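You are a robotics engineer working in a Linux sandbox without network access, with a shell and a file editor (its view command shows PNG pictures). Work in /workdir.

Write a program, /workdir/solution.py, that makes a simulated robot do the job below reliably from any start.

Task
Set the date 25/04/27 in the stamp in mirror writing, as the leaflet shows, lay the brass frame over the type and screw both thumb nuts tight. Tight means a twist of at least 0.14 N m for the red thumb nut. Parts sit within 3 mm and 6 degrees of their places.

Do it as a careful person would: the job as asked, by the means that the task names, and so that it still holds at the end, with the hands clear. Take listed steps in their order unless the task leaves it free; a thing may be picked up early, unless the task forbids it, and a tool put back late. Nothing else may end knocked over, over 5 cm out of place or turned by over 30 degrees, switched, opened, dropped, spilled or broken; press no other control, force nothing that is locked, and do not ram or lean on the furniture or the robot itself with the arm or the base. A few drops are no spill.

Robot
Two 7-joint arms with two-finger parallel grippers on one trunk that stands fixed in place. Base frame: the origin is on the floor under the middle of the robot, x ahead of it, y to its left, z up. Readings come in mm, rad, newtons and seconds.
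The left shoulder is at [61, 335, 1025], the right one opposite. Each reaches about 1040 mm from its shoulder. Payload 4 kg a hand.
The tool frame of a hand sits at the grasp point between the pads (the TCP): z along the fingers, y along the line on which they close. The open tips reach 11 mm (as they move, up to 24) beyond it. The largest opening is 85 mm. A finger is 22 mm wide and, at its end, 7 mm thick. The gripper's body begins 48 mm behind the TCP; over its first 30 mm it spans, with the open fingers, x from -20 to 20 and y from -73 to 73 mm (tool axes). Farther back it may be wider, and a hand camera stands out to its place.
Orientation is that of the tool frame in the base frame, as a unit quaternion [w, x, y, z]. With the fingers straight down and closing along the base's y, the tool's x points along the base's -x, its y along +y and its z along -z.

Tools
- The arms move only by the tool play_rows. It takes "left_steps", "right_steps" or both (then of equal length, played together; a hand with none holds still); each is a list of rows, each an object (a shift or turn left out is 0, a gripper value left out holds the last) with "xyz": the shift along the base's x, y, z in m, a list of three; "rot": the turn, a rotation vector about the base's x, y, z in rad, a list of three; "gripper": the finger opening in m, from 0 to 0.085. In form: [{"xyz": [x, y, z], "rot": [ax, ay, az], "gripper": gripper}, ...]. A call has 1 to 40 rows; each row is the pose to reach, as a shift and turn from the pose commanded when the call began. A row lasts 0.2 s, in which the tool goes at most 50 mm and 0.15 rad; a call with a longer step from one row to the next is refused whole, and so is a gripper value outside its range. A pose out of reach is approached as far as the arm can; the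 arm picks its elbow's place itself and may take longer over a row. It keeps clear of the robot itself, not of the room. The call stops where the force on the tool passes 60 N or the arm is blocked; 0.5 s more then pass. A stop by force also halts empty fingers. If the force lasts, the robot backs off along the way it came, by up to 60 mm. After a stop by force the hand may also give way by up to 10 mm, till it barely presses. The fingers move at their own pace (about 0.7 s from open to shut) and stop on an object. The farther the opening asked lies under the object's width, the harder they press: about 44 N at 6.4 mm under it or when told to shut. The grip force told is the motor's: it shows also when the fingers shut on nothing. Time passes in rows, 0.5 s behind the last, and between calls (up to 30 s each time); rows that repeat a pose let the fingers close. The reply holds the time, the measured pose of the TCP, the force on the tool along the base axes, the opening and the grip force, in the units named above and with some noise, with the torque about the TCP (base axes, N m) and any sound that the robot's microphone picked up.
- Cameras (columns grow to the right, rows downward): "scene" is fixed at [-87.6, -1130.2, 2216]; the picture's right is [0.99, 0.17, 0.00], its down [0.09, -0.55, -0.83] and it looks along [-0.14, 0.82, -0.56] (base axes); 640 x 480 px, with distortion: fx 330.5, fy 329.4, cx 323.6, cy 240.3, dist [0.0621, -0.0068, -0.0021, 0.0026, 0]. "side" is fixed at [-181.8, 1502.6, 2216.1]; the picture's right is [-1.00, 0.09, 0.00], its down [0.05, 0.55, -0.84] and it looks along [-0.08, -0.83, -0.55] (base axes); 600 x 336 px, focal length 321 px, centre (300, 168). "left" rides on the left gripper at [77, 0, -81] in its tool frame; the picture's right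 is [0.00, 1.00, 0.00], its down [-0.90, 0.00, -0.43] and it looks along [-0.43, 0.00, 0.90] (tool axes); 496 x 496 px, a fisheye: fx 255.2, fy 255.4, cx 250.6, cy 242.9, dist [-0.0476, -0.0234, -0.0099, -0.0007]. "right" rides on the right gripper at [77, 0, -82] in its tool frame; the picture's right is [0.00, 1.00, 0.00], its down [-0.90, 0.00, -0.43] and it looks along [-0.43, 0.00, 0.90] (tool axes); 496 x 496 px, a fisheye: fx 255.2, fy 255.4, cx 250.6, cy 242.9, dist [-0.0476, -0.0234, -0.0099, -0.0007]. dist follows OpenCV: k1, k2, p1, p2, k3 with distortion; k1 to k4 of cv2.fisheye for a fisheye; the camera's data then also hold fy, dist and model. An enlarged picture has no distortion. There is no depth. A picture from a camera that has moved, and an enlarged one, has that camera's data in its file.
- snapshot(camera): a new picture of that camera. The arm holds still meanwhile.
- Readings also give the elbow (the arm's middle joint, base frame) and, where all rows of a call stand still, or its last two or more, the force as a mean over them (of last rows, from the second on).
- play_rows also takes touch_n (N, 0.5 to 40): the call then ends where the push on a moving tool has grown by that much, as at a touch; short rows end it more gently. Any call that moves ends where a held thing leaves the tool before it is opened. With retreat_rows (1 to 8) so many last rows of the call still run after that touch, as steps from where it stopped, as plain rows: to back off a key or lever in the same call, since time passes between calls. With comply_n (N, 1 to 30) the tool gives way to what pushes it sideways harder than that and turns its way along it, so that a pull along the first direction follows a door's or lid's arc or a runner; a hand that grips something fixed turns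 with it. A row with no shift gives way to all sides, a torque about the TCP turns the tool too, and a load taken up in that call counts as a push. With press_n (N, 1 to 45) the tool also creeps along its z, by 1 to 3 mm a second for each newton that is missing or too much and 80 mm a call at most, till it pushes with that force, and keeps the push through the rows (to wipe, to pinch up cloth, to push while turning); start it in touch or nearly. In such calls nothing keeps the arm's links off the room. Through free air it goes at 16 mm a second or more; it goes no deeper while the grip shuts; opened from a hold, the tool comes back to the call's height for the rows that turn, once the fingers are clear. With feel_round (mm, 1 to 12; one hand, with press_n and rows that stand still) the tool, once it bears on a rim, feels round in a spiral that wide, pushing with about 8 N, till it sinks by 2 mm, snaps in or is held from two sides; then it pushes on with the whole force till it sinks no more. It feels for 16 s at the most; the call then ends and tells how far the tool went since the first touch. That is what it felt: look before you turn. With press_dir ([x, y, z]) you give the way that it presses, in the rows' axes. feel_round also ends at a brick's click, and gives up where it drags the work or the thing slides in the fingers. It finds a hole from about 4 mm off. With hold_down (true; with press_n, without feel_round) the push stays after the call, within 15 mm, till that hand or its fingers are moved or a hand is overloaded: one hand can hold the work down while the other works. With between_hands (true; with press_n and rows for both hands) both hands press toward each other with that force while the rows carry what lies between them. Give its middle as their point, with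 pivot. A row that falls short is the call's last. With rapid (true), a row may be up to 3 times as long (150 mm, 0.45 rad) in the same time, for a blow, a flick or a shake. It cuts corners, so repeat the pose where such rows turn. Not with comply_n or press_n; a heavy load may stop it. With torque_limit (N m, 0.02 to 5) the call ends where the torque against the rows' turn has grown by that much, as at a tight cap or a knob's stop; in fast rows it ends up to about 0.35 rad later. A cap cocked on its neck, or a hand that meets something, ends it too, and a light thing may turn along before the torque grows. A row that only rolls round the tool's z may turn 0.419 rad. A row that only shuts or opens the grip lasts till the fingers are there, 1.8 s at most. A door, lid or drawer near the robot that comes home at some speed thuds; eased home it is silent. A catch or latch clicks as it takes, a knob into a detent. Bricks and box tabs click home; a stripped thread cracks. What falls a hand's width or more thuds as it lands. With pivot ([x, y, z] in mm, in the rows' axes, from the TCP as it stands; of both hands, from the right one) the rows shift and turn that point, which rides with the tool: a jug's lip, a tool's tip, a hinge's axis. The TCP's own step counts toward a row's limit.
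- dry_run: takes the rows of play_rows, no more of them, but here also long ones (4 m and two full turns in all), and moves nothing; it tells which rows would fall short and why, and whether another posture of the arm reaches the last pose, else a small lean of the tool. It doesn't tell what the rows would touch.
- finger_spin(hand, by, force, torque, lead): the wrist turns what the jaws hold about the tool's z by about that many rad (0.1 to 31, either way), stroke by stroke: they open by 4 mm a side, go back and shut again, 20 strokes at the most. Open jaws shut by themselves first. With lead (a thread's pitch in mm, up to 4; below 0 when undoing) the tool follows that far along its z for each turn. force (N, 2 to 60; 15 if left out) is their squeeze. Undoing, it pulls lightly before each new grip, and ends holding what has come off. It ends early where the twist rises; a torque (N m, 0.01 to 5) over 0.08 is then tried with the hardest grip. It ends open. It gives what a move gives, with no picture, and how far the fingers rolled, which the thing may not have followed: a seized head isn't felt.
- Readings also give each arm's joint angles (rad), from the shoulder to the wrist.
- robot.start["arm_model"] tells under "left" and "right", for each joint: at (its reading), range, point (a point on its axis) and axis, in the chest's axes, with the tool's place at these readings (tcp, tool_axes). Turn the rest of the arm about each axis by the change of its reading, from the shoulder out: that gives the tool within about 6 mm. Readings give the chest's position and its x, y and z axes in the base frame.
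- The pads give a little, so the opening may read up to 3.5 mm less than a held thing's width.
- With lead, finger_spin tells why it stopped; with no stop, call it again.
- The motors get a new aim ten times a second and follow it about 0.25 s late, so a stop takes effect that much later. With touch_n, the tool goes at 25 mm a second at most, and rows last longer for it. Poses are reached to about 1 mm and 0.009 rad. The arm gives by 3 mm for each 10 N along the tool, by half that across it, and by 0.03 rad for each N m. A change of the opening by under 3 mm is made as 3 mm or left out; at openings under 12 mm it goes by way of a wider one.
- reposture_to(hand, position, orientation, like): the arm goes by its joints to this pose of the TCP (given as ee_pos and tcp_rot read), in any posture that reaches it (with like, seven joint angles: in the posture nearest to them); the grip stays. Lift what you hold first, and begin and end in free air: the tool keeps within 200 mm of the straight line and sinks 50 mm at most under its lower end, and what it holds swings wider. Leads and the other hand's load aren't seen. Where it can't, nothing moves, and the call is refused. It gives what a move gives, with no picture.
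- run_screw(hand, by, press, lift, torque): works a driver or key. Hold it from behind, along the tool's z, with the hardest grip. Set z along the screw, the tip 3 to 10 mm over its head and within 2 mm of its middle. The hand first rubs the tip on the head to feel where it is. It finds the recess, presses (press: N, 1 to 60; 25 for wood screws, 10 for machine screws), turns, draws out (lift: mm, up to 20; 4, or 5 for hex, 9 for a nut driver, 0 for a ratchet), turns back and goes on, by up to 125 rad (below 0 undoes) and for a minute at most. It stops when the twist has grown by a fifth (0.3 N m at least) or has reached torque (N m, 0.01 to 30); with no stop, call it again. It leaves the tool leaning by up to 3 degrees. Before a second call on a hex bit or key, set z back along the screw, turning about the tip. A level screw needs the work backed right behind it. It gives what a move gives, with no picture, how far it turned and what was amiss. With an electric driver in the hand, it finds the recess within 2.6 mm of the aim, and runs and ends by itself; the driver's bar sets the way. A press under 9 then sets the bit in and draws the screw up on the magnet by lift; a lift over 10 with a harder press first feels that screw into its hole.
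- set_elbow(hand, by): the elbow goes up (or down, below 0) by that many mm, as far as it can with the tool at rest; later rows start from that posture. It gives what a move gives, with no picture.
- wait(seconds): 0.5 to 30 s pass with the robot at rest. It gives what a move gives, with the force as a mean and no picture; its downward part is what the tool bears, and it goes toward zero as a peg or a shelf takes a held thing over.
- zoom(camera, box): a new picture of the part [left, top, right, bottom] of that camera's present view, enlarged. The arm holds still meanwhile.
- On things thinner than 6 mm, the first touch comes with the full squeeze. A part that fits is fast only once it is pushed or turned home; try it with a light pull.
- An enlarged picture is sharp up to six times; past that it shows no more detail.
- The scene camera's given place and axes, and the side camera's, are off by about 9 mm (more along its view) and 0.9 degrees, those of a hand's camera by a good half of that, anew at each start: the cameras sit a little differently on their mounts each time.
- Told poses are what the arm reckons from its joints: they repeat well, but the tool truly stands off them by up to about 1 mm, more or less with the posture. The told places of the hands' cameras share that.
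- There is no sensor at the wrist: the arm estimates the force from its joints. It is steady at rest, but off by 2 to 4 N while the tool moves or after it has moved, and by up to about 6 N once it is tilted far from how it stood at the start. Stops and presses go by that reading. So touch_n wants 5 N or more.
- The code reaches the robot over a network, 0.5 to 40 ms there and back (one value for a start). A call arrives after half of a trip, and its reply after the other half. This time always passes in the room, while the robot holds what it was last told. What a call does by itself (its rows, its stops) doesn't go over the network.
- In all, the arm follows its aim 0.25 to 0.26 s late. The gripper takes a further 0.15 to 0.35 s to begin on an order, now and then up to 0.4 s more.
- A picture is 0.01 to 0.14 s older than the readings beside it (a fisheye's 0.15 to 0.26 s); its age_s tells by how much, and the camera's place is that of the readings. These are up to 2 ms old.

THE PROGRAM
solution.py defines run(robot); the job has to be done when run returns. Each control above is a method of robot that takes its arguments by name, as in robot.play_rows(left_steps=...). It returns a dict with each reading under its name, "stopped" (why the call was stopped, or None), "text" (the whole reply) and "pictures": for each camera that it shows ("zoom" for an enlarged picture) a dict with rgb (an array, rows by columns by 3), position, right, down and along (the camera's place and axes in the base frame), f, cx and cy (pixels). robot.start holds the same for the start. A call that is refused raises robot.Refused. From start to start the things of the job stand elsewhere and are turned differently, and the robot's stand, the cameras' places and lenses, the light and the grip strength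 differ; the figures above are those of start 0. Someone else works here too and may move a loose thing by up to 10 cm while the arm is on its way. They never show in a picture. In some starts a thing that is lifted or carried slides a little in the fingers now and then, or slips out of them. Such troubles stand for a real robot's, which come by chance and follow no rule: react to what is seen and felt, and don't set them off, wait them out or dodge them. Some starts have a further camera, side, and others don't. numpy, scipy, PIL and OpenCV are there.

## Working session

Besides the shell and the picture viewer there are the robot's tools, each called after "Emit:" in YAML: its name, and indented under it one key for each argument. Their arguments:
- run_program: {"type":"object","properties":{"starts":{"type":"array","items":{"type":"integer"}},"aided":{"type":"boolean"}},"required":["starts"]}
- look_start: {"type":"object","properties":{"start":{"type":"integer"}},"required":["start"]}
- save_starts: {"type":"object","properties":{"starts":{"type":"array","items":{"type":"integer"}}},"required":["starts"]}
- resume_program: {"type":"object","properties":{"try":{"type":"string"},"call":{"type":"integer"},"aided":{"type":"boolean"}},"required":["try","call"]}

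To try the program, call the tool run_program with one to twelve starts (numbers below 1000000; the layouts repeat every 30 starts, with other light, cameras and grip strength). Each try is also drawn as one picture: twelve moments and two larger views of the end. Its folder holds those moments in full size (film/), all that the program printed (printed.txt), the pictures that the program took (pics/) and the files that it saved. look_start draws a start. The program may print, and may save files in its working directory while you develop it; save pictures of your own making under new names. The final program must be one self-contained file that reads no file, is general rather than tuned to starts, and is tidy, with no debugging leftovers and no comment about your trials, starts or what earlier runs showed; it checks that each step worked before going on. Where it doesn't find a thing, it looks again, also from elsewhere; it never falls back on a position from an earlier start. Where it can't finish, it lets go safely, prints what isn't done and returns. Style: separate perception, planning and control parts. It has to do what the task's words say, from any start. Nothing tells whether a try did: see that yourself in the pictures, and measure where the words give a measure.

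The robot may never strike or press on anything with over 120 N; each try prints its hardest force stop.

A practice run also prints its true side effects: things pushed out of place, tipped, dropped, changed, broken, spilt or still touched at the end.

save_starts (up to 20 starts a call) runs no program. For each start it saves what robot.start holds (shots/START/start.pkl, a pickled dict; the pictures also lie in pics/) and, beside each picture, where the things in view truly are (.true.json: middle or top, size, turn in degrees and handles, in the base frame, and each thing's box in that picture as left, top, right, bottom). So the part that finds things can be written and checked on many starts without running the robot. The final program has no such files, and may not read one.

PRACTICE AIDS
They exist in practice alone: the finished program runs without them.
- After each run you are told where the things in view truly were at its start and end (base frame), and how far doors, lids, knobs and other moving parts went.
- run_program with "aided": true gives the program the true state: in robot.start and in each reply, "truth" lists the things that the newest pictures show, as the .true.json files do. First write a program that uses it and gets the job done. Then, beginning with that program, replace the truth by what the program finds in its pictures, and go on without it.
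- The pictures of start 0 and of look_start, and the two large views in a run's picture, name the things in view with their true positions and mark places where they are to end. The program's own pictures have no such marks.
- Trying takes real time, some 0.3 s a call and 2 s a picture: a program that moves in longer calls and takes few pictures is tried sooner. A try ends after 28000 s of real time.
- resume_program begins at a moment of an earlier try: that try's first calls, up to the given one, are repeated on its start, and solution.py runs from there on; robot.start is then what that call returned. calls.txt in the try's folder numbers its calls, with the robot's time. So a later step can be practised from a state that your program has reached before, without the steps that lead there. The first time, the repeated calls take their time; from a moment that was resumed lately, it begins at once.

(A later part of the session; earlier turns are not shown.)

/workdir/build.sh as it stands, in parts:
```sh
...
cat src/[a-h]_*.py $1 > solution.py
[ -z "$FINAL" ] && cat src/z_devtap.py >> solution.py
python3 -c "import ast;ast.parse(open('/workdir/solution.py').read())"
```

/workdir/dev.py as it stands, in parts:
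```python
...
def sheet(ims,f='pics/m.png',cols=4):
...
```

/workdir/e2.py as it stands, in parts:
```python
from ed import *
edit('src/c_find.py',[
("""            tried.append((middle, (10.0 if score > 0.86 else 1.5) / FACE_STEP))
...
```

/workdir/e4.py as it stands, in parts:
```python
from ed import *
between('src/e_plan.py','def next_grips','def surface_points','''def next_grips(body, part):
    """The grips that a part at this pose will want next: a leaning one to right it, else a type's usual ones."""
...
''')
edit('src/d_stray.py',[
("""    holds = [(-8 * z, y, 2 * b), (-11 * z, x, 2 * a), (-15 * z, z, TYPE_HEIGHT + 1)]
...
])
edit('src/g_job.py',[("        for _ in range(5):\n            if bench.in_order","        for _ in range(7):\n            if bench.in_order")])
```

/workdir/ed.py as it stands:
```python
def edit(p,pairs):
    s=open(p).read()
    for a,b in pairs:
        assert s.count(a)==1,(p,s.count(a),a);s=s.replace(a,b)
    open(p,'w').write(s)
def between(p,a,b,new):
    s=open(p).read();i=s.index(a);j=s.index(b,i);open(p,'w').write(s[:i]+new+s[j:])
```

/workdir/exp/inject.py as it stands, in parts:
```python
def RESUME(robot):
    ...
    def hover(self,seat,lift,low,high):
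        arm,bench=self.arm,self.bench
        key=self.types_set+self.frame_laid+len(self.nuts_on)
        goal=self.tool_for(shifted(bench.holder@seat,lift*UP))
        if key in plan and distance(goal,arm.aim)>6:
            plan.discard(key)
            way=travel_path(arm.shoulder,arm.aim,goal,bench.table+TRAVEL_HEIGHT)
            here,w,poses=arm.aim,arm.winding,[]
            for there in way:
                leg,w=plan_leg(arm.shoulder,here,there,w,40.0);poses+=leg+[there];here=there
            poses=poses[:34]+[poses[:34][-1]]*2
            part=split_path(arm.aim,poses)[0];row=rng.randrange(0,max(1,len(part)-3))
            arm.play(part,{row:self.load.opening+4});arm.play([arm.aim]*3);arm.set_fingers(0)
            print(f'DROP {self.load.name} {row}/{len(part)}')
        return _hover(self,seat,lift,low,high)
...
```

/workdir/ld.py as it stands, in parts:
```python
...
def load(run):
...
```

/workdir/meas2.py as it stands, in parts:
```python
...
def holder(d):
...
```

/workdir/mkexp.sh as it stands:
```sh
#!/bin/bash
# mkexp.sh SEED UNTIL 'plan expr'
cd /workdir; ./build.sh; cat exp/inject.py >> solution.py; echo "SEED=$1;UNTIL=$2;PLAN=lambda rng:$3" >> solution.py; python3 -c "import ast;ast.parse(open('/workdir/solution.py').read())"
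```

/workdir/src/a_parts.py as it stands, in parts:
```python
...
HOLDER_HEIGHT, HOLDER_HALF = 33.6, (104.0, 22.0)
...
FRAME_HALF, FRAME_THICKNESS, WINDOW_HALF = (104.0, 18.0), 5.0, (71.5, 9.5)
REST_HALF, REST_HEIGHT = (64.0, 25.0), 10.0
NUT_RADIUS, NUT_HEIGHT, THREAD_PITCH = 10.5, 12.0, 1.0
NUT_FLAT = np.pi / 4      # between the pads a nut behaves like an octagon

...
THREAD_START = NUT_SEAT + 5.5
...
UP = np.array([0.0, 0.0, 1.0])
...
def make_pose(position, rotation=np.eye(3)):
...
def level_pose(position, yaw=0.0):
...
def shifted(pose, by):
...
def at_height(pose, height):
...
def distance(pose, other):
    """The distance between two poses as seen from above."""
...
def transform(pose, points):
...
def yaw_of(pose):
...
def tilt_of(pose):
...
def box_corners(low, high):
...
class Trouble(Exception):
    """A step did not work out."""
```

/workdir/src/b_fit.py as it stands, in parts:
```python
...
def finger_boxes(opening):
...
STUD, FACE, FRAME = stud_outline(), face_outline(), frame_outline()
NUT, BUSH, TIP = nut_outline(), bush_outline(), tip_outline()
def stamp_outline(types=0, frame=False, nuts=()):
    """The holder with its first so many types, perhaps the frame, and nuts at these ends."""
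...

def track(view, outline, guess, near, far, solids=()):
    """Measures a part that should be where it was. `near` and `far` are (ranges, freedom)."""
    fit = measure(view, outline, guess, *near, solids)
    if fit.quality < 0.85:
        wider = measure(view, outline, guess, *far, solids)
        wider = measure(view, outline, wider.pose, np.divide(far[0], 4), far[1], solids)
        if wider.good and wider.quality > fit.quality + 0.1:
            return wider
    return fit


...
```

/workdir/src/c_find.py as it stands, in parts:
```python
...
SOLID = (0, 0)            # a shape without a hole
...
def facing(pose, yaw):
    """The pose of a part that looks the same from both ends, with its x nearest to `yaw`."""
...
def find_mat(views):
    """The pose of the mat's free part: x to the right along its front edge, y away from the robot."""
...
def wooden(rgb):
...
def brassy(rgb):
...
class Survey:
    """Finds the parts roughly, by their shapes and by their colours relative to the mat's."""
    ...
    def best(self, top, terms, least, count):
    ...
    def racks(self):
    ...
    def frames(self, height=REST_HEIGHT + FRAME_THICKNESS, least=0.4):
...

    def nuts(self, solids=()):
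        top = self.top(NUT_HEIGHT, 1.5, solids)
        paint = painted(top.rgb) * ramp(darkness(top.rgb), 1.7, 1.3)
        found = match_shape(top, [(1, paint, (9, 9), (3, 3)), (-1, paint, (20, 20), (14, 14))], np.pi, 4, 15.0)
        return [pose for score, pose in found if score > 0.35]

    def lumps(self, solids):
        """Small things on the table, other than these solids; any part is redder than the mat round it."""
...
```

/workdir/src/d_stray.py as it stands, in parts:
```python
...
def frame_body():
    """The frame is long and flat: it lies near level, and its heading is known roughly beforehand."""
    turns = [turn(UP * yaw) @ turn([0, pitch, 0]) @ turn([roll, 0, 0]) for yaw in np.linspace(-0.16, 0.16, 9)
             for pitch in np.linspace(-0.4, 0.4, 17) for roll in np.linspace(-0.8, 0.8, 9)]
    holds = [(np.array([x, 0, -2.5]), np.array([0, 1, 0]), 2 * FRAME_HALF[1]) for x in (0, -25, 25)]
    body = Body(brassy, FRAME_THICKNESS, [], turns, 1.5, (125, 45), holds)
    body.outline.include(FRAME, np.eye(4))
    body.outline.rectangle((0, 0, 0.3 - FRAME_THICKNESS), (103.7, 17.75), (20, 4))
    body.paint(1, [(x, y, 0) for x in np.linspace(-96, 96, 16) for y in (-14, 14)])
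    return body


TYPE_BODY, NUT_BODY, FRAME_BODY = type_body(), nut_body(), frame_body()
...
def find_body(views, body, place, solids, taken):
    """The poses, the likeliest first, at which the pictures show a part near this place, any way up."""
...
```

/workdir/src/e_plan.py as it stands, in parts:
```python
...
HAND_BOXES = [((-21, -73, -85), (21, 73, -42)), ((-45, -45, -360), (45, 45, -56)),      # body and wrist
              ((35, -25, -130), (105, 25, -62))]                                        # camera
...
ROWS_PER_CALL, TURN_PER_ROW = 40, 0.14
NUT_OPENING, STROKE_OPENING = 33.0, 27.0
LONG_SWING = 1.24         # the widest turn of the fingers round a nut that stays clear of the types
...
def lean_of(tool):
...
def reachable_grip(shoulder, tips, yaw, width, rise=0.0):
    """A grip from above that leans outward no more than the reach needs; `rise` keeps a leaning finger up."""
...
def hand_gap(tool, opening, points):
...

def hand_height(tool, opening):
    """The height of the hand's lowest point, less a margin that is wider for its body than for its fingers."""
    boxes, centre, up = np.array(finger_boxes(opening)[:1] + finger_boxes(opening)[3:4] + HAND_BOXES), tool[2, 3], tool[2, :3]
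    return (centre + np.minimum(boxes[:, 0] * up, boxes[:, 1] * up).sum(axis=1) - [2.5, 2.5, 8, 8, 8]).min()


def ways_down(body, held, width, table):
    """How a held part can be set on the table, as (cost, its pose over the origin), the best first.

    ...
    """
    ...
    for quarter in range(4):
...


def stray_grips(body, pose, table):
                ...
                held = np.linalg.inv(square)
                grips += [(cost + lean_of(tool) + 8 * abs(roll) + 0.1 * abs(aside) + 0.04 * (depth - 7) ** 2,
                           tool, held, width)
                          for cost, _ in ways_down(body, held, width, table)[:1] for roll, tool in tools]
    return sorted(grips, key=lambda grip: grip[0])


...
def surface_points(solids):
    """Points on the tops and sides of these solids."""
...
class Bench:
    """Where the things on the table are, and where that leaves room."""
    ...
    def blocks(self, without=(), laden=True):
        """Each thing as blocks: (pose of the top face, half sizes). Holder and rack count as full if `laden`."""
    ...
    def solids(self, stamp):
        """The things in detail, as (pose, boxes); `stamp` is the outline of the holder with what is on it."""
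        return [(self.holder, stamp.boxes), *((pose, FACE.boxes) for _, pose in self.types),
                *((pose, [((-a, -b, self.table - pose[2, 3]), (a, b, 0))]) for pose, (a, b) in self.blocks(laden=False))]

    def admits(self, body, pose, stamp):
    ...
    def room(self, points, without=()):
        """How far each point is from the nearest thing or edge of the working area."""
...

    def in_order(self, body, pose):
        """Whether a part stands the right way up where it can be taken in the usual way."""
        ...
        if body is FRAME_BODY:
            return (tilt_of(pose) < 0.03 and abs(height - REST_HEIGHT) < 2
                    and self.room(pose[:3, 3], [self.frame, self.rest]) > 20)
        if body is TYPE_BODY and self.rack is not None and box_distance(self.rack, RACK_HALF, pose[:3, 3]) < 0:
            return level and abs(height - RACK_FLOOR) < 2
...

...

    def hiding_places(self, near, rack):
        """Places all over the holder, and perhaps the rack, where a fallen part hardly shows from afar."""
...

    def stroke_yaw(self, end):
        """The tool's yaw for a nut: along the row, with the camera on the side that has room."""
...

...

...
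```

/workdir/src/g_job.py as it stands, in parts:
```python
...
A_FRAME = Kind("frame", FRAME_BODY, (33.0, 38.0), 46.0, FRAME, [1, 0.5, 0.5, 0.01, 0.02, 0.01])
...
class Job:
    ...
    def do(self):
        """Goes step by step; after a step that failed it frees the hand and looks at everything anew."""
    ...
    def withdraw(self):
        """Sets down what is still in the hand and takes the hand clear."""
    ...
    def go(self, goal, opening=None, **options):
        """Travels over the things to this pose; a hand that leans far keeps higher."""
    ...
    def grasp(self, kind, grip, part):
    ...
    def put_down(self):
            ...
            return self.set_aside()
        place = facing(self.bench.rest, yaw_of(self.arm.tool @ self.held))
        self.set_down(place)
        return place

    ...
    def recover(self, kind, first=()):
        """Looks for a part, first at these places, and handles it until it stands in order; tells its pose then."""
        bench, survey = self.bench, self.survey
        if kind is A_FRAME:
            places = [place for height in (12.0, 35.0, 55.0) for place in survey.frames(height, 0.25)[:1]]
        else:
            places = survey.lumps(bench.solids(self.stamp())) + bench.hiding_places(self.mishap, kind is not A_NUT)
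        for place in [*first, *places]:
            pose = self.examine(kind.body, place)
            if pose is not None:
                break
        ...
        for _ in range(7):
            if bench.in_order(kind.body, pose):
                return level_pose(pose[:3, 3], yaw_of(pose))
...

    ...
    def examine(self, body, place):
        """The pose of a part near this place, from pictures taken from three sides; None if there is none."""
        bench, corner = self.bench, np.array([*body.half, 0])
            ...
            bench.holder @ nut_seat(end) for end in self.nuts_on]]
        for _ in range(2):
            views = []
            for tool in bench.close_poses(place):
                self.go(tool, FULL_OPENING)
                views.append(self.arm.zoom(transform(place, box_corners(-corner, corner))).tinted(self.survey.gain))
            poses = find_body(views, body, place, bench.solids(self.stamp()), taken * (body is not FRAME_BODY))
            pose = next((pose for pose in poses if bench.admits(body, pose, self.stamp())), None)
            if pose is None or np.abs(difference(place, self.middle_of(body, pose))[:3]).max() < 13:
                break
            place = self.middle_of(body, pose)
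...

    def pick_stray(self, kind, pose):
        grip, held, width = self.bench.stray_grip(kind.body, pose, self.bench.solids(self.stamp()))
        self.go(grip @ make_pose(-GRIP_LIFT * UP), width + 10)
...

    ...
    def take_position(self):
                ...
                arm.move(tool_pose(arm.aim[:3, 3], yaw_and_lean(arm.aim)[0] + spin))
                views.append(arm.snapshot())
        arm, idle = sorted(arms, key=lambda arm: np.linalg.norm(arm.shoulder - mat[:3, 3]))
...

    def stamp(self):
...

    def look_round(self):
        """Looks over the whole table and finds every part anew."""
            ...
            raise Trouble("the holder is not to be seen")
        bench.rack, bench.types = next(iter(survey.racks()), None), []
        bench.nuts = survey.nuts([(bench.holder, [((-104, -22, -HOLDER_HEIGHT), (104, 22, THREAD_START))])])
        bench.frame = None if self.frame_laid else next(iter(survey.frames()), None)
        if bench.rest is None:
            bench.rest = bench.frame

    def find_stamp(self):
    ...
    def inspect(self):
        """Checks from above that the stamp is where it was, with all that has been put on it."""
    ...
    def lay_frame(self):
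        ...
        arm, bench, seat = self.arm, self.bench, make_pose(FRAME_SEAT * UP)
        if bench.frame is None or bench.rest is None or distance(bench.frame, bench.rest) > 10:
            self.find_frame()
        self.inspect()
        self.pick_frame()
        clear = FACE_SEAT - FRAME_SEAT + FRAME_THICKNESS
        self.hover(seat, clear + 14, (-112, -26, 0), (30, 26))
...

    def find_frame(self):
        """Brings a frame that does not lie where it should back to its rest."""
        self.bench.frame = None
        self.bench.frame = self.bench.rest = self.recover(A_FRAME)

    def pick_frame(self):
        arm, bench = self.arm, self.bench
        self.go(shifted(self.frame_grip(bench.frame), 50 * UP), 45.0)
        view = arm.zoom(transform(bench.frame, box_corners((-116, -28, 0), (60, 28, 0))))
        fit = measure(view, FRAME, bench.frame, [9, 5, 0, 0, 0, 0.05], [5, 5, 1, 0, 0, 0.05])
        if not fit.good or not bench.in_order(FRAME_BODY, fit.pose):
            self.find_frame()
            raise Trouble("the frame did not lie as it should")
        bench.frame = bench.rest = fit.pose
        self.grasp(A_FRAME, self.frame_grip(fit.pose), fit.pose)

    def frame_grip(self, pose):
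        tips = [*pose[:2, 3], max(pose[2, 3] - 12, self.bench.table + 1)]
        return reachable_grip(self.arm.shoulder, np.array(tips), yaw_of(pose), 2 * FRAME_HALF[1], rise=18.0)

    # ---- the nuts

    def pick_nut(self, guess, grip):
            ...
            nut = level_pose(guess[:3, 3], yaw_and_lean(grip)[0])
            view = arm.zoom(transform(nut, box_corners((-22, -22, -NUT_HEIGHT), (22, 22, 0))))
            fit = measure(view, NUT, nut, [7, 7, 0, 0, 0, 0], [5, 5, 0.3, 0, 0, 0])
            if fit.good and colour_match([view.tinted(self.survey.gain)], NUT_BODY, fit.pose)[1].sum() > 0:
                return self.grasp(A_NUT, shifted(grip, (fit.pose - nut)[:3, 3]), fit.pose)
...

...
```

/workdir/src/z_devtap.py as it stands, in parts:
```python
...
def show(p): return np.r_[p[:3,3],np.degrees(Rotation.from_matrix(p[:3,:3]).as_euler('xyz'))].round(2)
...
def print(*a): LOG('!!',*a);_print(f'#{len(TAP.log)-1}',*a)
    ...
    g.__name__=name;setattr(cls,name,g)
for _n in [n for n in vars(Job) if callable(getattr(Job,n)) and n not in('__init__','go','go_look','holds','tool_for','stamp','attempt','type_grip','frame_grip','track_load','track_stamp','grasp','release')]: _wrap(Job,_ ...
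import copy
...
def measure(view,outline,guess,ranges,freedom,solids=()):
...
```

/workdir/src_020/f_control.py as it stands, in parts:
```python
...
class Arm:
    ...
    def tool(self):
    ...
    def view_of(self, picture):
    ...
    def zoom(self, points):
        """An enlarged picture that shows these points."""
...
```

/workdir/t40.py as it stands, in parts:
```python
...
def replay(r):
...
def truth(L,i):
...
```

View /workdir/pics/m.png

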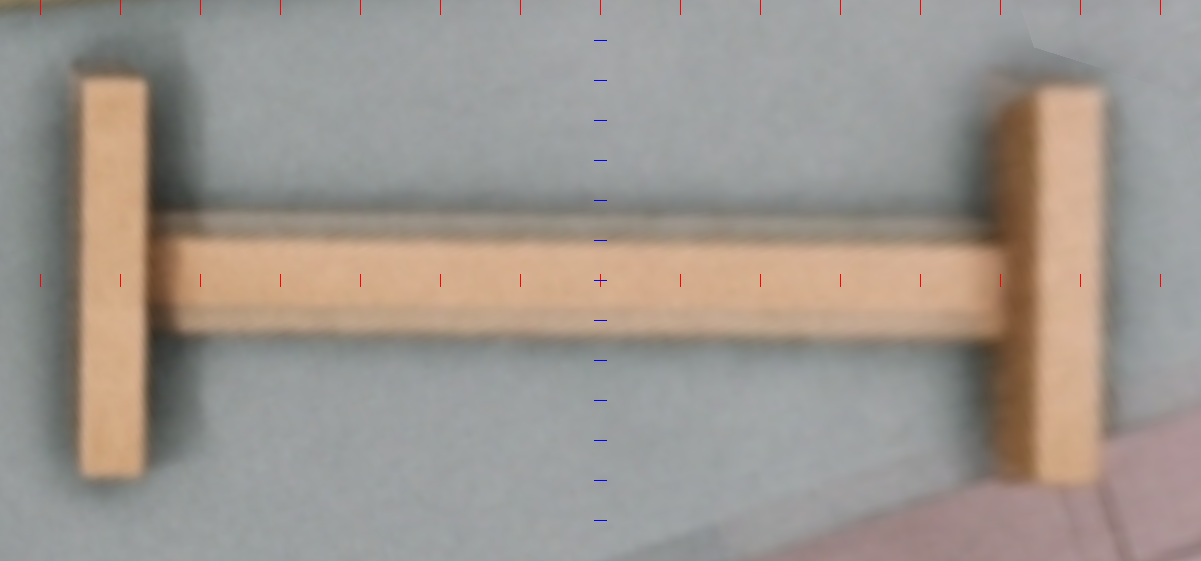

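```bash
cd /workdir && cat > e5.py <<'EOF'
from ed import *
edit('src/a_parts.py',[
("""REST_HALF, REST_HEIGHT = (64.0, 25.0), 10.0
""","""REST_HALF, REST_HEIGHT = (64.0, 25.0), 10.0
REST_BOXES = [((-64, -25, -10), (-56, 25, 0)), ((56, -25, -10), (64, 25, 0)), ((-56, -6, -10), (56, 6, -6))]
"""),
])
edit('src/b_fit.py',[
('''def track(view, outline, guess, near, far, solids=()):
''','''def locate(view, outline, guess, ranges, freedom, solids=()):
    """Measures a part whose place is known only roughly: first over all the ranges, then more closely."""
    fit = measure(view, outline, guess, ranges, freedom, solids)
    return measure(view, outline, fit.pose, np.divide(ranges, 4), freedom, solids)


def track(view, outline, guess, near, far, solids=()):
'''),
('''        wider = measure(view, outline, guess, *far, solids)
        wider = measure(view, outline, wider.pose, np.divide(far[0], 4), far[1], solids)
''','''        wider = locate(view, outline, guess, *far, solids)
'''),
])
edit('src/c_find.py',[
('''    def nuts(self, solids=()):
        top = self.top(NUT_HEIGHT, 1.5, solids)
''','''    def rests(self, solids):
        """The frame's rest: two crossbars with a spine between them. The frame may hide much of it."""
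        top = self.top(REST_HEIGHT / 2, 2.0, solids)
        wood = wooden(top.rgb) * (1 - brassy(top.rgb))
        return self.best(top, [(1, wood, REST_HALF, (56, 30)), (1, wood, (56, 5), SOLID),
                               (-2, wood, (48, 25), (60, 11))], 0.7, 1)

    def nuts(self, solids):
        top = self.top(NUT_HEIGHT / 2, 1.5, solids)
'''),
("        return [pose for score, pose in found if score > 0.35]\n\n    def lumps","        return [shifted(pose, NUT_HEIGHT / 2 * UP) for score, pose in found if score > 0.35]\n\n    def lumps"),
])
edit('src/e_plan.py',[
('''        return [(self.holder, stamp.boxes), *((pose, FACE.boxes) for _, pose in self.types),
                *((pose, [((-a, -b, self.table - pose[2, 3]), (a, b, 0))]) for pose, (a, b) in self.blocks(laden=False))]
''','''        solids = [(pose, [((-a, -b, self.table - pose[2, 3]), (a, b, 0))])
                  for pose, (a, b) in self.blocks([self.rest], laden=False)]
        if self.rest is not None:
            solids.append((at_height(self.rest, self.table + REST_HEIGHT), REST_BOXES))
        return [*solids, (self.holder, stamp.boxes), *((pose, FACE.boxes) for _, pose in self.types)]
'''),
('''    def in_order(self, body, pose):''','''    def frame_grip(self, pose):
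        tips = [*pose[:2, 3], max(pose[2, 3] - 12, self.table + 1)]
        return reachable_grip(self.shoulder, np.array(tips), yaw_of(pose), 2 * FRAME_HALF[1], rise=18.0)

    def in_order(self, body, pose, solids):'''),
('''            return (tilt_of(pose) < 0.03 and abs(height - REST_HEIGHT) < 2
                    and self.room(pose[:3, 3], [self.frame, self.rest]) > 20)
''','''            return (tilt_of(pose) < 0.03 and height < REST_HEIGHT + 2
                    and hand_gap(self.frame_grip(pose), FRAME_OPENING, surface_points(solids)) > -1)
'''),
("NUT_OPENING, STROKE_OPENING = 33.0, 27.0","FRAME_OPENING, NUT_OPENING, STROKE_OPENING = 45.0, 33.0, 27.0"),
])
between('src/g_job.py','    def find_frame','    # ---- the nuts','''    def find_frame(self):
        """Finds a frame that does not lie where it should, and its rest, which it may have pushed away."""
        bench, rest = self.bench, self.bench.rest
        bench.frame = bench.rest = None
        bench.rest = next(iter(self.survey.rests(self.solids())), rest)
        bench.frame = facing(self.recover(A_FRAME), yaw_of(bench.mat))

    def pick_frame(self):
        arm, bench = self.arm, self.bench
        guess, bench.frame = bench.frame, None
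        self.go(shifted(bench.frame_grip(guess), 50 * UP), FRAME_OPENING)
        view = arm.zoom(transform(guess, box_corners((-116, -28, 0), (60, 28, 0))))
        fit = locate(view, FRAME, guess, [9, 5, 0, 0, 0, 0.05], [5, 5, 0.7, 0, 0, 0.05])
        if not fit.good or not bench.in_order(FRAME_BODY, fit.pose, self.solids()):
            return False
        self.grasp(A_FRAME, bench.frame_grip(fit.pose), fit.pose)
        return True

''')
edit('src/g_job.py',[
('''        if bench.frame is None or bench.rest is None or distance(bench.frame, bench.rest) > 10:
            self.find_frame()
        self.inspect()
        self.pick_frame()
''','''        for _ in range(2):
            if bench.frame is None or distance(bench.frame, bench.rest) > 10:
                self.find_frame()
            self.inspect()
            if self.pick_frame():
                break
        else:
            raise Trouble("the frame does not lie as it should")
'''),
("        place = facing(self.bench.rest, yaw_of(self.arm.tool @ self.held))\n",
 "        place = facing(self.bench.rest, yaw_of(self.arm.tool @ self.held))\n        place = at_height(place, self.bench.table + REST_HEIGHT + FRAME_THICKNESS)\n"),
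("survey.lumps(bench.solids(self.stamp()))","survey.lumps(self.solids())"),
("            if bench.in_order(kind.body, pose):","            if bench.in_order(kind.body, pose, self.solids()):"),
("find_body(views, body, place, bench.solids(self.stamp()), taken","find_body(views, body, place, self.solids(), taken"),
("pose, self.bench.solids(self.stamp()))","pose, self.solids())"),
('''    def look_round(self):''','''    def solids(self):
        return self.bench.solids(self.stamp())

    def look_round(self):'''),
('''            view = arm.zoom(transform(nut, box_corners((-22, -22, -NUT_HEIGHT), (22, 22, 0))))
            fit = measure(view, NUT, nut, [7, 7, 0, 0, 0, 0], [5, 5, 0.3, 0, 0, 0])
''','''            view = arm.zoom(transform(nut, box_corners((-24, -24, -NUT_HEIGHT), (24, 24, 0))))
            fit = locate(view, NUT, nut, [11, 11, 0, 0, 0, 0], [5, 5, 0.3, 0, 0, 0])
'''),
("        if bench.frame is None or distance(bench.frame, bench.rest) > 10:","        if bench.frame is None or bench.rest is None or distance(bench.frame, bench.rest) > 10:"),
])
edit('src/z_devtap.py',[("'tool_for','stamp',","'tool_for','stamp','solids','middle_of',")])
EOF
python3 e5.py && cat > t47.py <<'EOF'
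from t40 import *
for r in sorted(glob.glob('runs/022_*'))+sorted(glob.glob('runs/021_start[69]')):
    L,arm,view=replay(r)
    mat=find_mat([Arm(type('R',(),{'start':L[0][2]}),q).view_of(L[0][2]['pictures'][q]) for q in('left','right')])
    sn=[j for j in range(len(L)) if L[j][0]=='snapshot']
    for k in range(0,min(len(sn),12),3):
        S=Survey([view(j) for j in sn[k:k+3]],mat);T=[x for j in sn[k:k+3] for x in truth(L,j)]
        g=lambda n:[x for x in T if n in x['name']]
        P=lambda x:level_pose(x['centre'],np.radians(x['yaw']))
        b=Bench(mat,arm.shoulder);b.holder=at_height(P(g('holder')[0]),753.6);b.rack=S.racks()[0]
        b.nuts=S.nuts([(b.holder, [((-104, -22, -HOLDER_HEIGHT), (104, 22, THREAD_START))])])
        t=P(g('frame rest')[0]);R=S.rests(b.solids(stamp_outline(8)))
        print(r[5:],k//3,'rest',[show(np.linalg.inv(t)@facing(p,yaw_of(t)))[[0,1,5]].round(1) for p in R],'frame off',round(distance(t,P(g('clamp')[0]))),'nuts',[round(float(min(np.linalg.norm(p[:2,3]-x['centre'][:2]) for x in g('nut'))),1) for p in b.nuts])
EOF
python3 t47.py
```

```text
022_start0 0 rest [array([-1.1, -0.3,  0.8])] frame off 0 nuts [2.1, 1.5]
022_start0 1 rest [array([-0.3, -0.1, -1.2])] frame off 65 nuts [1.5, 2.1]
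022_start0 2 rest [array([-2.1, -0.8, -1.2])] frame off 65 nuts [3.5, 1.5]
022_start0 3 rest [array([-2.1, -0.8, -1.2])] frame off 65 nuts [2.1, 1.5]
022_start10 0 rest [array([-1.7,  1.2,  0.7])] frame off 0 nuts [2.2, 3.2]
022_start10 1 rest [array([-2.2, -0.8,  0.7])] frame off 169 nuts [0.7, 1.4]
022_start10 2 rest [array([-2.2, -0.8,  0.7])] frame off 169 nuts [3.4, 6.3]
022_start10 3 rest [array([-2.2, -0.8,  0.7])] frame off 171 nuts [3.5]
022_start12 0 rest [array([-1.8, -1.3, -0.3])] frame off 0 nuts [1.5, 1.0]
022_start12 1 rest [array([-1.9, -3.3, -0.3])] frame off 0 nuts [1.5, 1.0]
022_start12 2 rest [array([-1.8, -1.3, -0.3])] frame off 182 nuts [1.7, 5.6]
022_start12 3 rest [array([-1.8, -1.3, -0.3])] frame off 182 nuts [1.5, 3.4]
022_start4 0 rest [array([ 0.9, -0.6, -0.8])] frame off 0 nuts [0.5, 1.6]
022_start4 1 rest [array([-0.1,  0.5, -0.8])] frame off 1 nuts [1.6, 1.4]
022_start4 2 rest [array([ 0.3, -1.4, -0.8])] frame off 242 nuts [3.3, 2.0]
022_start4 3 rest [array([-0.1,  0.5, -0.8])] frame off 242 nuts [2.0, 0.7]
021_start6 0 rest [array([-0.3,  0.6,  0.1])] frame off 0 nuts [2.4, 1.9]
021_start6 1 rest [array([ 0.7, -1.1,  0.1])] frame off 0 nuts [2.4, 3.0]
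021_start6 2 rest [array([-0.3,  0.6,  0.1])] frame off 0 nuts [1.4, 1.2]
021_start6 3 rest [array([-0.3,  0.6,  0.1])] frame off 0 nuts [1.4, 1.9]
021_start9 0 rest [array([-0.5,  0.1,  0.7])] frame off 0 nuts [0.7, 1.8]
021_start9 1 rest [array([-1. , -1.9,  0.7])] frame off 0 nuts [1.8, 0.7]
021_start9 2 rest [array([-0.5,  0.1,  0.7])] frame off 0 nuts [0.7, 1.9]
021_start9 3 rest [array([-1. , -1.9,  0.7])] frame off 0 nuts [0.7, 1.8]
```

```bash
cd /workdir && cat > e6.py <<'EOF'
from ed import *
between('src/g_job.py','    def find_frame','    def pick_frame','')
edit('src/g_job.py',[
("""                self.find_frame()
            self.inspect()
""","""                bench.frame = None
                bench.frame = facing(self.recover(A_FRAME), yaw_of(bench.mat))
            self.inspect()
"""),
("""        bench.rack, bench.types = next(iter(survey.racks()), None), []
        bench.nuts = survey.nuts([(bench.holder, [((-104, -22, -HOLDER_HEIGHT), (104, 22, THREAD_START))])])
        bench.frame = None if self.frame_laid else next(iter(survey.frames()), None)
        if bench.rest is None:
            bench.rest = bench.frame
""","""        holder = [(bench.holder, [((-104, -22, -HOLDER_HEIGHT), (104, 22, THREAD_START))])]
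        bench.rack, bench.types, bench.nuts = next(iter(survey.racks()), None), [], survey.nuts(holder)
        bench.frame = None if self.frame_laid else next(iter(survey.frames()), None)
        bench.rest = next(iter(survey.rests(holder)), bench.frame if bench.rest is None else bench.rest)
"""),
("""        arm, bench = self.arm, self.bench
        bench.frame = None
        if len(bench.nuts)""","""        arm, bench = self.arm, self.bench
        if len(bench.nuts)"""),
])
edit('exp/inject.py',[("plan.discard(key)","plan.remove(key)")])
edit('t47.py',[("R=S.rests(b.solids(stamp_outline(8)))","R=S.rests([(b.holder, [((-104, -22, -HOLDER_HEIGHT), (104, 22, THREAD_START))])])"),("range(0,min(len(sn),12),3)","range(0,min(len(sn),6),3)")])
EOF
python3 e6.py; python3 t47.py | cut -c1-70; ./mkexp.sh 3 9 '[8,8,8]'
```

```text
022_start0 0 rest [array([-1.1, -0.3,  0.8])] frame off 0 nuts [2.1, 1
022_start0 1 rest [array([-0.3, -0.1, -1.2])] frame off 65 nuts [1.5, 
022_start10 0 rest [array([-1.7,  1.2,  0.7])] frame off 0 nuts [2.2, 
022_start10 1 rest [array([-2.2, -0.8,  0.7])] frame off 169 nuts [0.7
022_start12 0 rest [array([-1.8, -1.3, -0.3])] frame off 0 nuts [1.5, 
022_start12 1 rest [array([-1.9, -3.3, -0.3])] frame off 0 nuts [1.5, 
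022_start4 0 rest [array([ 0.9, -0.6, -0.8])] frame off 0 nuts [0.5, 1
022_start4 1 rest [array([-0.1,  0.5, -0.8])] frame off 1 nuts [1.6, 1
021_start6 0 rest [array([-0.3,  0.6,  0.1])] frame off 0 nuts [2.4, 1
021_start6 1 rest [array([ 0.7, -1.1,  0.1])] frame off 0 nuts [2.4, 3
021_start9 0 rest [array([-0.5,  0.1,  0.7])] frame off 0 nuts [0.7, 1
021_start9 1 rest [array([-1. , -1.9,  0.7])] frame off 0 nuts [1.8, 0
```

Emit:
run_program:
  starts: [0,11,13,16]
  aided: true

```text
start 0: the program ran to its end; ended at 208 s after 142 calls; force stops 0; side effects: none; picture: runs/023_start0/film.png
truly, at the start (base frame, mm): date stamp holder middle [760.0, 163.0, 745.0], turned 92.0 degrees; zero type middle [686.0, 389.0, 744.0], turned -93.0 degrees; two type middle [682.0, 313.0, 744.0], turned -93.0 degrees; two type middle [680.0, 275.0, 744.0], turned -93.0 degrees; four type middle [676.0, 199.0, 744.0], turned -93.0 degrees; five type middle [630.0, 392.0, 744.0], turned -93.0 degrees; seven type middle [628.0, 354.0, 744.0], turned -93.0 degrees; slash type middle [624.0, 278.0, 744.0], turned -93.0 degrees; slash type middle [622.0, 240.0, 744.0], turned -93.0 degrees; brass clamp frame middle [613.0, 49.0, 732.0], turned -99.0 degrees; red thumb nut middle [767.0, 330.0, 726.0], turned -19.0 degrees; red thumb nut middle [819.0, 0.0, 726.0], turned 159.0 degrees; drinking water tap middle [270.0, 465.0, 807.0], turned to 0.0 degrees (shut 0.0, open 25.0); eight type middle [626.0, 316.0, 744.0], turned -93.0 degrees; one type middle [684.0, 351.0, 744.0], turned -93.0 degrees; frame rest middle [613.0, 49.0, 725.0], turned -99.0 degrees
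truly, at the end (base frame, mm): date stamp holder middle [739.0, 166.0, 745.0], turned 81.0 degrees; zero type middle [738.0, 157.0, 760.0], turned -99.0 degrees; two type middle [746.0, 210.0, 760.0], turned -99.0 degrees; two type middle [729.0, 104.0, 760.0], turned -99.0 degrees; four type middle [741.0, 174.0, 760.0], turned -99.0 degrees; five type middle [732.0, 121.0, 760.0], turned -99.0 degrees; seven type middle [749.0, 228.0, 760.0], turned -99.0 degrees; slash type middle [743.0, 192.0, 760.0], turned -99.0 degrees; slash type middle [735.0, 139.0, 760.0], turned -99.0 degrees; brass clamp frame middle [740.0, 166.0, 758.0], turned -99.0 degrees; red thumb nut middle [819.0, 0.0, 726.0], turned 159.0 degrees; frame rest middle [613.0, 49.0, 725.0], turned -99.0 degrees; three type middle [677.0, 237.0, 744.0], turned -93.0 degrees; type rack middle [652.0, 295.0, 726.0], turned -93.0 degrees; eight type middle [625.0, 316.0, 744.0], turned -93.0 degrees; one type middle [683.0, 351.0, 744.0], turned -93.0 degrees
truly, parts that move: drinking water tap turns from 0 (shut) to 25 (open) degrees: 0 at the start, 0 to 0 on the way, 0 at the end
#129 DROP frame 10/14
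#131 Looking again: the frame is no longer in the hand.
#141 REACHED

start 11: the program ran to its end; ended at 320 s after 211 calls; force stops 0; side effects: none; picture: runs/023_start11/film.png
truly, at the start (base frame, mm): date stamp holder middle [416.0, 593.0, 745.0], turned -46.0 degrees; zero type middle [211.0, 655.0, 744.0], turned -44.0 degrees; two type middle [265.0, 601.0, 744.0], turned -44.0 degrees; two type middle [293.0, 575.0, 744.0], turned -44.0 degrees; four type middle [347.0, 521.0, 744.0], turned -44.0 degrees; five type middle [172.0, 615.0, 744.0], turned -44.0 degrees; seven type middle [199.0, 588.0, 744.0], turned -44.0 degrees; slash type middle [253.0, 535.0, 744.0], turned -44.0 degrees; slash type middle [280.0, 508.0, 744.0], turned -44.0 degrees; brass clamp frame middle [479.0, 391.0, 732.0], turned -42.0 degrees; red thumb nut middle [525.0, 590.0, 726.0], turned 131.0 degrees; red thumb nut middle [556.0, 448.0, 726.0], turned 80.0 degrees; frame rest middle [479.0, 391.0, 725.0], turned -42.0 degrees; three type middle [320.0, 548.0, 744.0], turned -44.0 degrees; eight type middle [226.0, 561.0, 744.0], turned -44.0 degrees; type rack middle [259.0, 568.0, 726.0], turned -44.0 degrees
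truly, at the end (base frame, mm): date stamp holder middle [416.0, 594.0, 745.0], turned -46.0 degrees; zero type middle [423.0, 588.0, 760.0], turned -46.0 degrees; two type middle [385.0, 627.0, 760.0], turned -46.0 degrees; two type middle [460.0, 549.0, 760.0], turned -46.0 degrees; four type middle [410.0, 601.0, 760.0], turned -46.0 degrees; five type middle [448.0, 563.0, 760.0], turned -46.0 degrees; seven type middle [372.0, 640.0, 760.0], turned -46.0 degrees; slash type middle [398.0, 614.0, 760.0], turned -46.0 degrees; slash type middle [435.0, 575.0, 760.0], turned -46.0 degrees; brass clamp frame middle [439.0, 505.0, 722.0], turned -43.0 degrees; red thumb nut middle [525.0, 590.0, 726.0], turned 131.0 degrees; red thumb nut middle [556.0, 448.0, 726.0], turned 80.0 degrees; three type middle [320.0, 548.0, 744.0], turned -44.0 degrees; frame rest middle [479.0, 391.0, 725.0], turned -42.0 degrees; type rack middle [259.0, 568.0, 726.0], turned -44.0 degrees; eight type middle [226.0, 561.0, 744.0], turned -44.0 degrees
#120 DROP frame 6/15
#122 Looking again: the frame is no longer in the hand.
#140  found tilt 0 z 2 true brass clamp frame 0 e=0.7
#140 Putting the frame right.
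#140 Looking again: there is no room to take the fallen part.
#158  found tilt 0 z 3 true brass clamp frame 0 e=1.1
#158 Putting the frame right.
#158 Looking again: there is no room to take the fallen part.
#174  found tilt 0 z 2 true brass clamp frame 0 e=0.6
#174 Putting the frame right.
#174 Looking again: there is no room to take the fallen part.
#192  found tilt 0 z 2 true brass clamp frame 0 e=0.7
#192 Putting the frame right.
#192 Looking again: there is no room to take the fallen part.
#210  found tilt 0 z 2 true brass clamp frame 0 e=0.7
#210 Putting the frame right.
#210 Stopped: there is no room to take the fallen part. Not done: laying the frame, putting on both nuts, tightening the nuts.

start 13: the program ran to its end; ended at 401 s after 248 calls; force stops 0; side effects: none; picture: runs/023_start13/film.png
truly, at the start (base frame, mm): date stamp holder middle [410.0, -598.0, 745.0], turned -168.0 degrees; zero type middle [690.0, -219.0, 744.0], turned -124.0 degrees; two type middle [648.0, -283.0, 744.0], turned -124.0 degrees; two type middle [627.0, -314.0, 744.0], turned -124.0 degrees; four type middle [585.0, -378.0, 744.0], turned -124.0 degrees; five type middle [643.0, -188.0, 744.0], turned -124.0 degrees; seven type middle [622.0, -220.0, 744.0], turned -124.0 degrees; slash type middle [580.0, -283.0, 744.0], turned -124.0 degrees; slash type middle [559.0, -315.0, 744.0], turned -124.0 degrees; brass clamp frame middle [408.0, -425.0, 732.0], turned -137.0 degrees; red thumb nut middle [302.0, -458.0, 726.0], turned -24.0 degrees; red thumb nut middle [566.0, -476.0, 726.0], turned -32.0 degrees; drinking water tap middle [449.0, 138.0, 807.0], turned to 0.0 degrees (shut 0.0, open 25.0); mailer leaflet middle [475.0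, -821.0, 853.0], turned 45.0 degrees; frame rest middle [408.0, -425.0, 725.0], turned -137.0 degrees; date stamp leaflet middle [783.0, -520.0, 853.0], turned -134.0 degrees
truly, at the end (base frame, mm): date stamp holder middle [409.0, -592.0, 745.0], turned -170.0 degrees; zero type middle [400.0, -594.0, 760.0], turned -170.0 degrees; two type middle [453.0, -584.0, 760.0], turned -170.0 degrees; two type middle [347.0, -603.0, 760.0], turned -170.0 degrees; four type middle [418.0, -590.0, 760.0], turned -170.0 degrees; five type middle [365.0, -600.0, 760.0], turned -170.0 degrees; seven type middle [471.0, -581.0, 760.0], turned -170.0 degrees; slash type middle [436.0, -587.0, 760.0], turned -170.0 degrees; slash type middle [383.0, -597.0, 760.0], turned -170.0 degrees; brass clamp frame middle [415.0, -640.0, 722.0], turned -169.0 degrees; red thumb nut middle [302.0, -458.0, 726.0], turned -24.0 degrees; red thumb nut middle [566.0, -476.0, 726.0], turned -32.0 degrees; frame rest middle [408.0, -425.0, 725.0], turned -137.0 degrees; three type middle [606.0, -346.0, 744.0], turned -124.0 degrees; eight type middle [601.0, -252.0, 744.0], turned -124.0 degrees; type rack middle [614.0, -283.0, 726.0], turned -124.0 degrees
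truly, parts that move: drinking water tap turns from 0 (shut) to 25 (open) degrees: 0 at the start, 0 to 0 on the way, 0 at the end
#121 DROP frame 0/14
#123 Looking again: the frame is no longer in the hand.
#148 DROP frame 4/14
#150 Looking again: the frame is no longer in the hand.
#172  found tilt 0 z 2 true brass clamp frame 0 e=4.3
#181 DROP frame 7/12
#183 Looking again: the frame is no longer in the hand.
#201 Looking again: the frame is not to be found.
#225  found tilt 47 z 47 true brass clamp frame 54 e=11.5
#231  found tilt 46 z 49 true brass clamp frame 54 e=7.7
#231 Putting the frame right.
#235 Looking again: the fingers shut to 8.7 mm instead of on the frame.
#247 Stopped: the frame is not to be found. Not done: laying the frame, putting on both nuts, tightening the nuts.

start 16: the program ran to its end; ended at 384 s after 243 calls; force stops 0; side effects: none; picture: runs/023_start16/film.png
truly, at the start (base frame, mm): date stamp holder middle [643.0, -551.0, 745.0], turned -148.0 degrees; zero type middle [764.0, -279.0, 744.0], turned -143.0 degrees; two type middle [703.0, -325.0, 744.0], turned -143.0 degrees; two type middle [672.0, -348.0, 744.0], turned -143.0 degrees; four type middle [611.0, -393.0, 744.0], turned -143.0 degrees; five type middle [730.0, -234.0, 744.0], turned -143.0 degrees; seven type middle [700.0, -257.0, 744.0], turned -143.0 degrees; slash type middle [639.0, -303.0, 744.0], turned -143.0 degrees; slash type middle [608.0, -325.0, 744.0], turned -143.0 degrees; brass clamp frame middle [477.0, -541.0, 732.0], turned -110.0 degrees; red thumb nut middle [773.0, -355.0, 726.0], turned -147.0 degrees; red thumb nut middle [327.0, -573.0, 726.0], turned 53.0 degrees; drinking water tap middle [520.0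, 67.0, 807.0], turned to 0.0 degrees (shut 0.0, open 25.0); frame rest middle [477.0, -541.0, 725.0], turned -110.0 degrees; three type middle [642.0, -370.0, 744.0], turned -143.0 degrees; mango pouch middle [349.0, 348.0, 902.0], turned -43.0 degrees
truly, at the end (base frame, mm): date stamp holder middle [644.0, -551.0, 745.0], turned -148.0 degrees; zero type middle [637.0, -556.0, 760.0], turned -148.0 degrees; two type middle [591.0, -585.0, 760.0], turned -148.0 degrees; two type middle [682.0, -527.0, 760.0], turned -147.0 degrees; four type middle [652.0, -546.0, 760.0], turned -148.0 degrees; five type middle [607.0, -575.0, 760.0], turned -148.0 degrees; seven type middle [697.0, -517.0, 760.0], turned -148.0 degrees; slash type middle [622.0, -565.0, 760.0], turned -148.0 degrees; slash type middle [667.0, -537.0, 760.0], turned -148.0 degrees; brass clamp frame middle [644.0, -552.0, 758.0], turned -148.0 degrees; red thumb nut middle [773.0, -355.0, 726.0], turned -147.0 degrees; red thumb nut middle [327.0, -573.0, 726.0], turned 53.0 degrees; frame rest middle [477.0, -541.0, 725.0], turned -110.0 degrees; three type middle [642.0, -370.0, 744.0], turned -143.0 degrees; type rack middle [671.0, -314.0, 726.0], turned -143.0 degrees; eight type middle [669.0, -280.0, 744.0], turned -143.0 degrees
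truly, parts that move: drinking water tap turns from 0 (shut) to 25 (open) degrees: 0 at the start, 0 to 0 on the way, 0 at the end
#105 Looking again: the arm was stopped: stopped in row 8 (right hand): the held thing left the tool; the commanded pose is now the measured one.
#122  found tilt 97 z 9 true seven type 99 e=1.7
#122 Putting the type '7' right.
#134  found tilt 1 z 17 true seven type 0 e=0.9
#158 DROP frame 7/14
#160 Looking again: the frame is no longer in the hand.
#181 DROP frame 6/14
#183 Looking again: the frame is no longer in the hand.
#199  found tilt 0 z 2 true brass clamp frame 180 e=4.1
#208 DROP frame 0/12
#210 Looking again: the frame is no longer in the hand.
#226  found tilt 0 z 2 true brass clamp frame 180 e=0.7
#242 REACHED
```

```bash
cd /workdir && cat > t48.py <<'EOF'
from t40 import *
L,arm,view=replay('runs/023_start13')
sn=[j for j in range(len(L)) if L[j][0]=='snapshot'];print(sn)
mat=find_mat([Arm(type('R',(),{'start':L[0][2]}),q).view_of(L[0][2]['pictures'][q]) for q in('left','right')])
ims=[]
for k in (9,12,15):
    S=Survey([view(j) for j in sn[k:k+3]],mat);top=S.top(12,1.25)
    t=[x for j in sn[k:k+3] for x in truth(L,j) if 'clamp' in x['name']][0];print(t['centre'],t['yaw'],t['tilt'])
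    print([(h,[show(p)[[0,1,5]].round().tolist() for p in S.frames(h,0.25)]) for h in(12,35,55)])
    ims.append(top.rgb.clip(0,255).astype(np.uint8)[...,::-1])
for j in (221,223,225): ims.append(cv2.resize(view(j).rgb[...,::-1],(300,300)))
ims=ims[:3]+[np.hstack(ims[3:5])]
sheet(ims,cols=2)
EOF
python3 t48.py; grep "FB " runs/023_start13/log.txt | cut -c1-200
```

```text
[7, 9, 11, 125, 127, 129, 152, 154, 156, 185, 187, 189, 203, 205, 207, 237, 239, 241]
[415.0, -606.0, 770.0] -169.0 54
[(12, [[380.0, -620.0, -169.0]]), (35, []), (55, [])]
[415.0, -606.0, 770.0] -169.0 54
[(12, [[403.0, -626.0, -169.0], [359.0, -634.0, -169.0]]), (35, [[410.0, -619.0, -169.0], [366.0, -627.0, -169.0]]), (55, [[412.0, -613.0, -169.0], [371.0, -622.0, -169.0]])]
[415.0, -640.0, 722.0] -169.0 0
[(12, []), (35, []), (55, [])]
  FB clamp [ 412.87 -486.22  732.98    0.      0.   -152.88] [ 406.25 -493.99  724.84   -0.06   -0.33 -153.72] true brass clamp frame 0 e=4.3
  FB clamp [ 385.64 -618.66  733.02    0.      0.   -168.92] None true brass clamp frame 54 e=48.9
  FB clamp [ 403.28 -625.83  732.81    0.      0.   -168.92] None true brass clamp frame 54 e=43.7
  FB clamp [ 410.39 -618.79  755.81    0.      0.   -168.92] [ 425.87 -603.95  768.96  -47.     -0.35 -169.09] true brass clamp frame 54 e=11.5
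  FB clamp [ 425.51 -602.16  767.25    0.      0.   -169.09] [ 407.79 -607.2   770.83  -46.42   -2.12 -168.99] true brass clamp frame 54 e=7.7
```

View /workdir/pics/m.png

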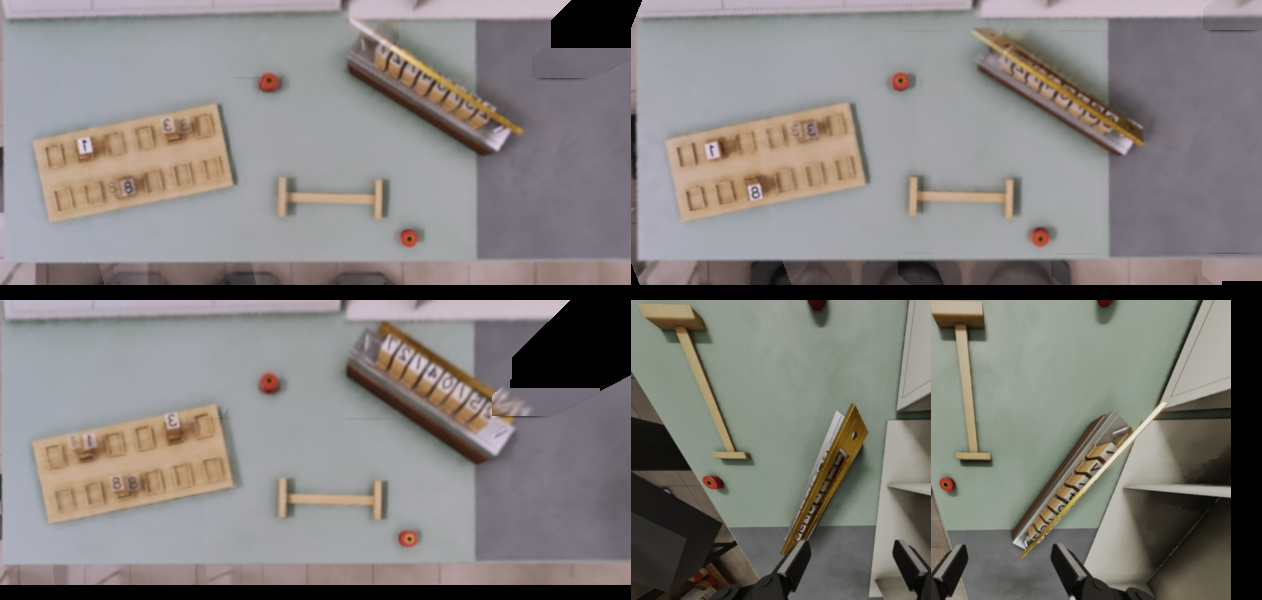

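```bash
cd /workdir && cat > e7.py <<'EOF'
from ed import *
between('src/e_plan.py','    def hiding_places','    def stroke_yaw','''    def hiding_places(self, body, near):
        """Where a fallen part hardly shows from afar: on the holder, behind it, and a type on the rack."""
        behind = 42 * np.sign(self.holder[:3, 1] @ self.mat[:3, 1])
        places = [self.holder @ make_pose([x, y, z]) for y, z in ((0, 16), (behind, 10 - HOLDER_HEIGHT))
                  for x in ((0, -40, 40) if body is FRAME_BODY else np.linspace(-90, 90, 6))]
        if body is TYPE_BODY and self.rack is not None:
            places += [self.rack @ make_pose([x, y, 15]) for x in np.linspace(-102, 102, 6) for y in (-40, 0, 40)]
        return sorted(places, key=lambda place: distance(place, near))

''')
between('src/e_plan.py','def hand_height','def ways_down','''def hand_height(tool, opening):
    """The height of the hand's lowest point, less a margin that is wider for its body than for its fingers."""
    boxes, up = np.array(finger_boxes(opening)[::3] + HAND_BOXES), tool[2, :3]
    return tool[2, 3] + (np.minimum(boxes[:, 0] * up, boxes[:, 1] * up).sum(axis=1) - [1.8, 1.8, 8, 8, 8]).min()


''')
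edit('src/e_plan.py',[
("""                grips += [(cost + lean_of(tool) + 8 * abs(roll) + 0.1 * abs(aside) + 0.04 * (depth - 7) ** 2,
                           tool, held, width)
""","""                looseness = 0.1 * abs(aside) + 0.04 * (depth - 7) ** 2 + 50 / width
                grips += [(cost + looseness + lean_of(tool) + 8 * abs(roll), tool, held, width)
"""),
])
edit('src/d_stray.py',[
('''    """The frame is long and flat: it lies near level, and its heading is known roughly beforehand."""''',
 '''    """The frame's length lies near level and its heading is known roughly. It is taken across, or by one rail."""'''),
("for roll in np.linspace(-0.8, 0.8, 9)]","for roll in np.linspace(-1.2, 1.2, 13)]"),
("""    holds = [(np.array([x, 0, -2.5]), np.array([0, 1, 0]), 2 * FRAME_HALF[1]) for x in (0, -25, 25)]
""","""    holds = [(np.array([x, y, -2.5]), np.array([0, 1, 0]), width) for x in (0, -25, 25)
             for y, width in ((0, 2 * FRAME_HALF[1]), (-13.75, 8.5), (13.75, 8.5))]
"""),
])
between('src/g_job.py','        if kind is A_FRAME:\n','            pose = self.examine(kind.body, place)\n            if pose is not None','''        if kind is A_FRAME:
            seen = [place for height in (12.0, 35.0, 55.0) for place in survey.frames(height, 0.25)[:1]]
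        else:
            seen = survey.lumps(self.solids())
        for place in [*first, *seen, *bench.hiding_places(kind.body, self.mishap)]:
''')
EOF
python3 e7.py; cat > exp/cont.py <<'EOF'
UNTIL=9
def experiment(job):
    job.take_position=lambda:None;job.surveys=0
    _next=job.next_step
    def nxt():
        if job.types_set+job.frame_laid+len(job.nuts_on)>=UNTIL: job.inspect();print('REACHED');job.tight=True
        else: _next()
    job.next_step=nxt
    job.do();job.withdraw()
EOF
python3 - <<'EOF'
import pickle
for r in('023_start11','023_start13'): print([(s[0],s[1]) for s in pickle.load(open(f'/workdir/runs/{r}/states.pkl','rb'))][10:])
EOF
python3 mkresume.py 023_start11 122 exp/cont.py
```

```text
[(111, 'lay_frame'), (122, 'look_round'), (134, 'bring_holder_near'), (134, 'lay_frame'), (140, 'look_round'), (152, 'bring_holder_near'), (152, 'lay_frame'), (158, 'look_round'), (168, 'bring_holder_near'), (168, 'lay_frame'), (174, 'look_round'), (186, 'bring_holder_near'), (186, 'lay_frame'), (192, 'look_round'), (204, 'bring_holder_near'), (204, 'lay_frame')]
[(112, 'lay_frame'), (123, 'look_round'), (139, 'bring_holder_near'), (139, 'lay_frame'), (150, 'look_round'), (166, 'bring_holder_near'), (166, 'lay_frame'), (183, 'look_round'), (195, 'bring_holder_near'), (195, 'lay_frame'), (201, 'look_round'), (213, 'bring_holder_near'), (213, 'lay_frame'), (235, 'look_round'), (247, 'bring_holder_near'), (247, 'lay_frame')]
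```

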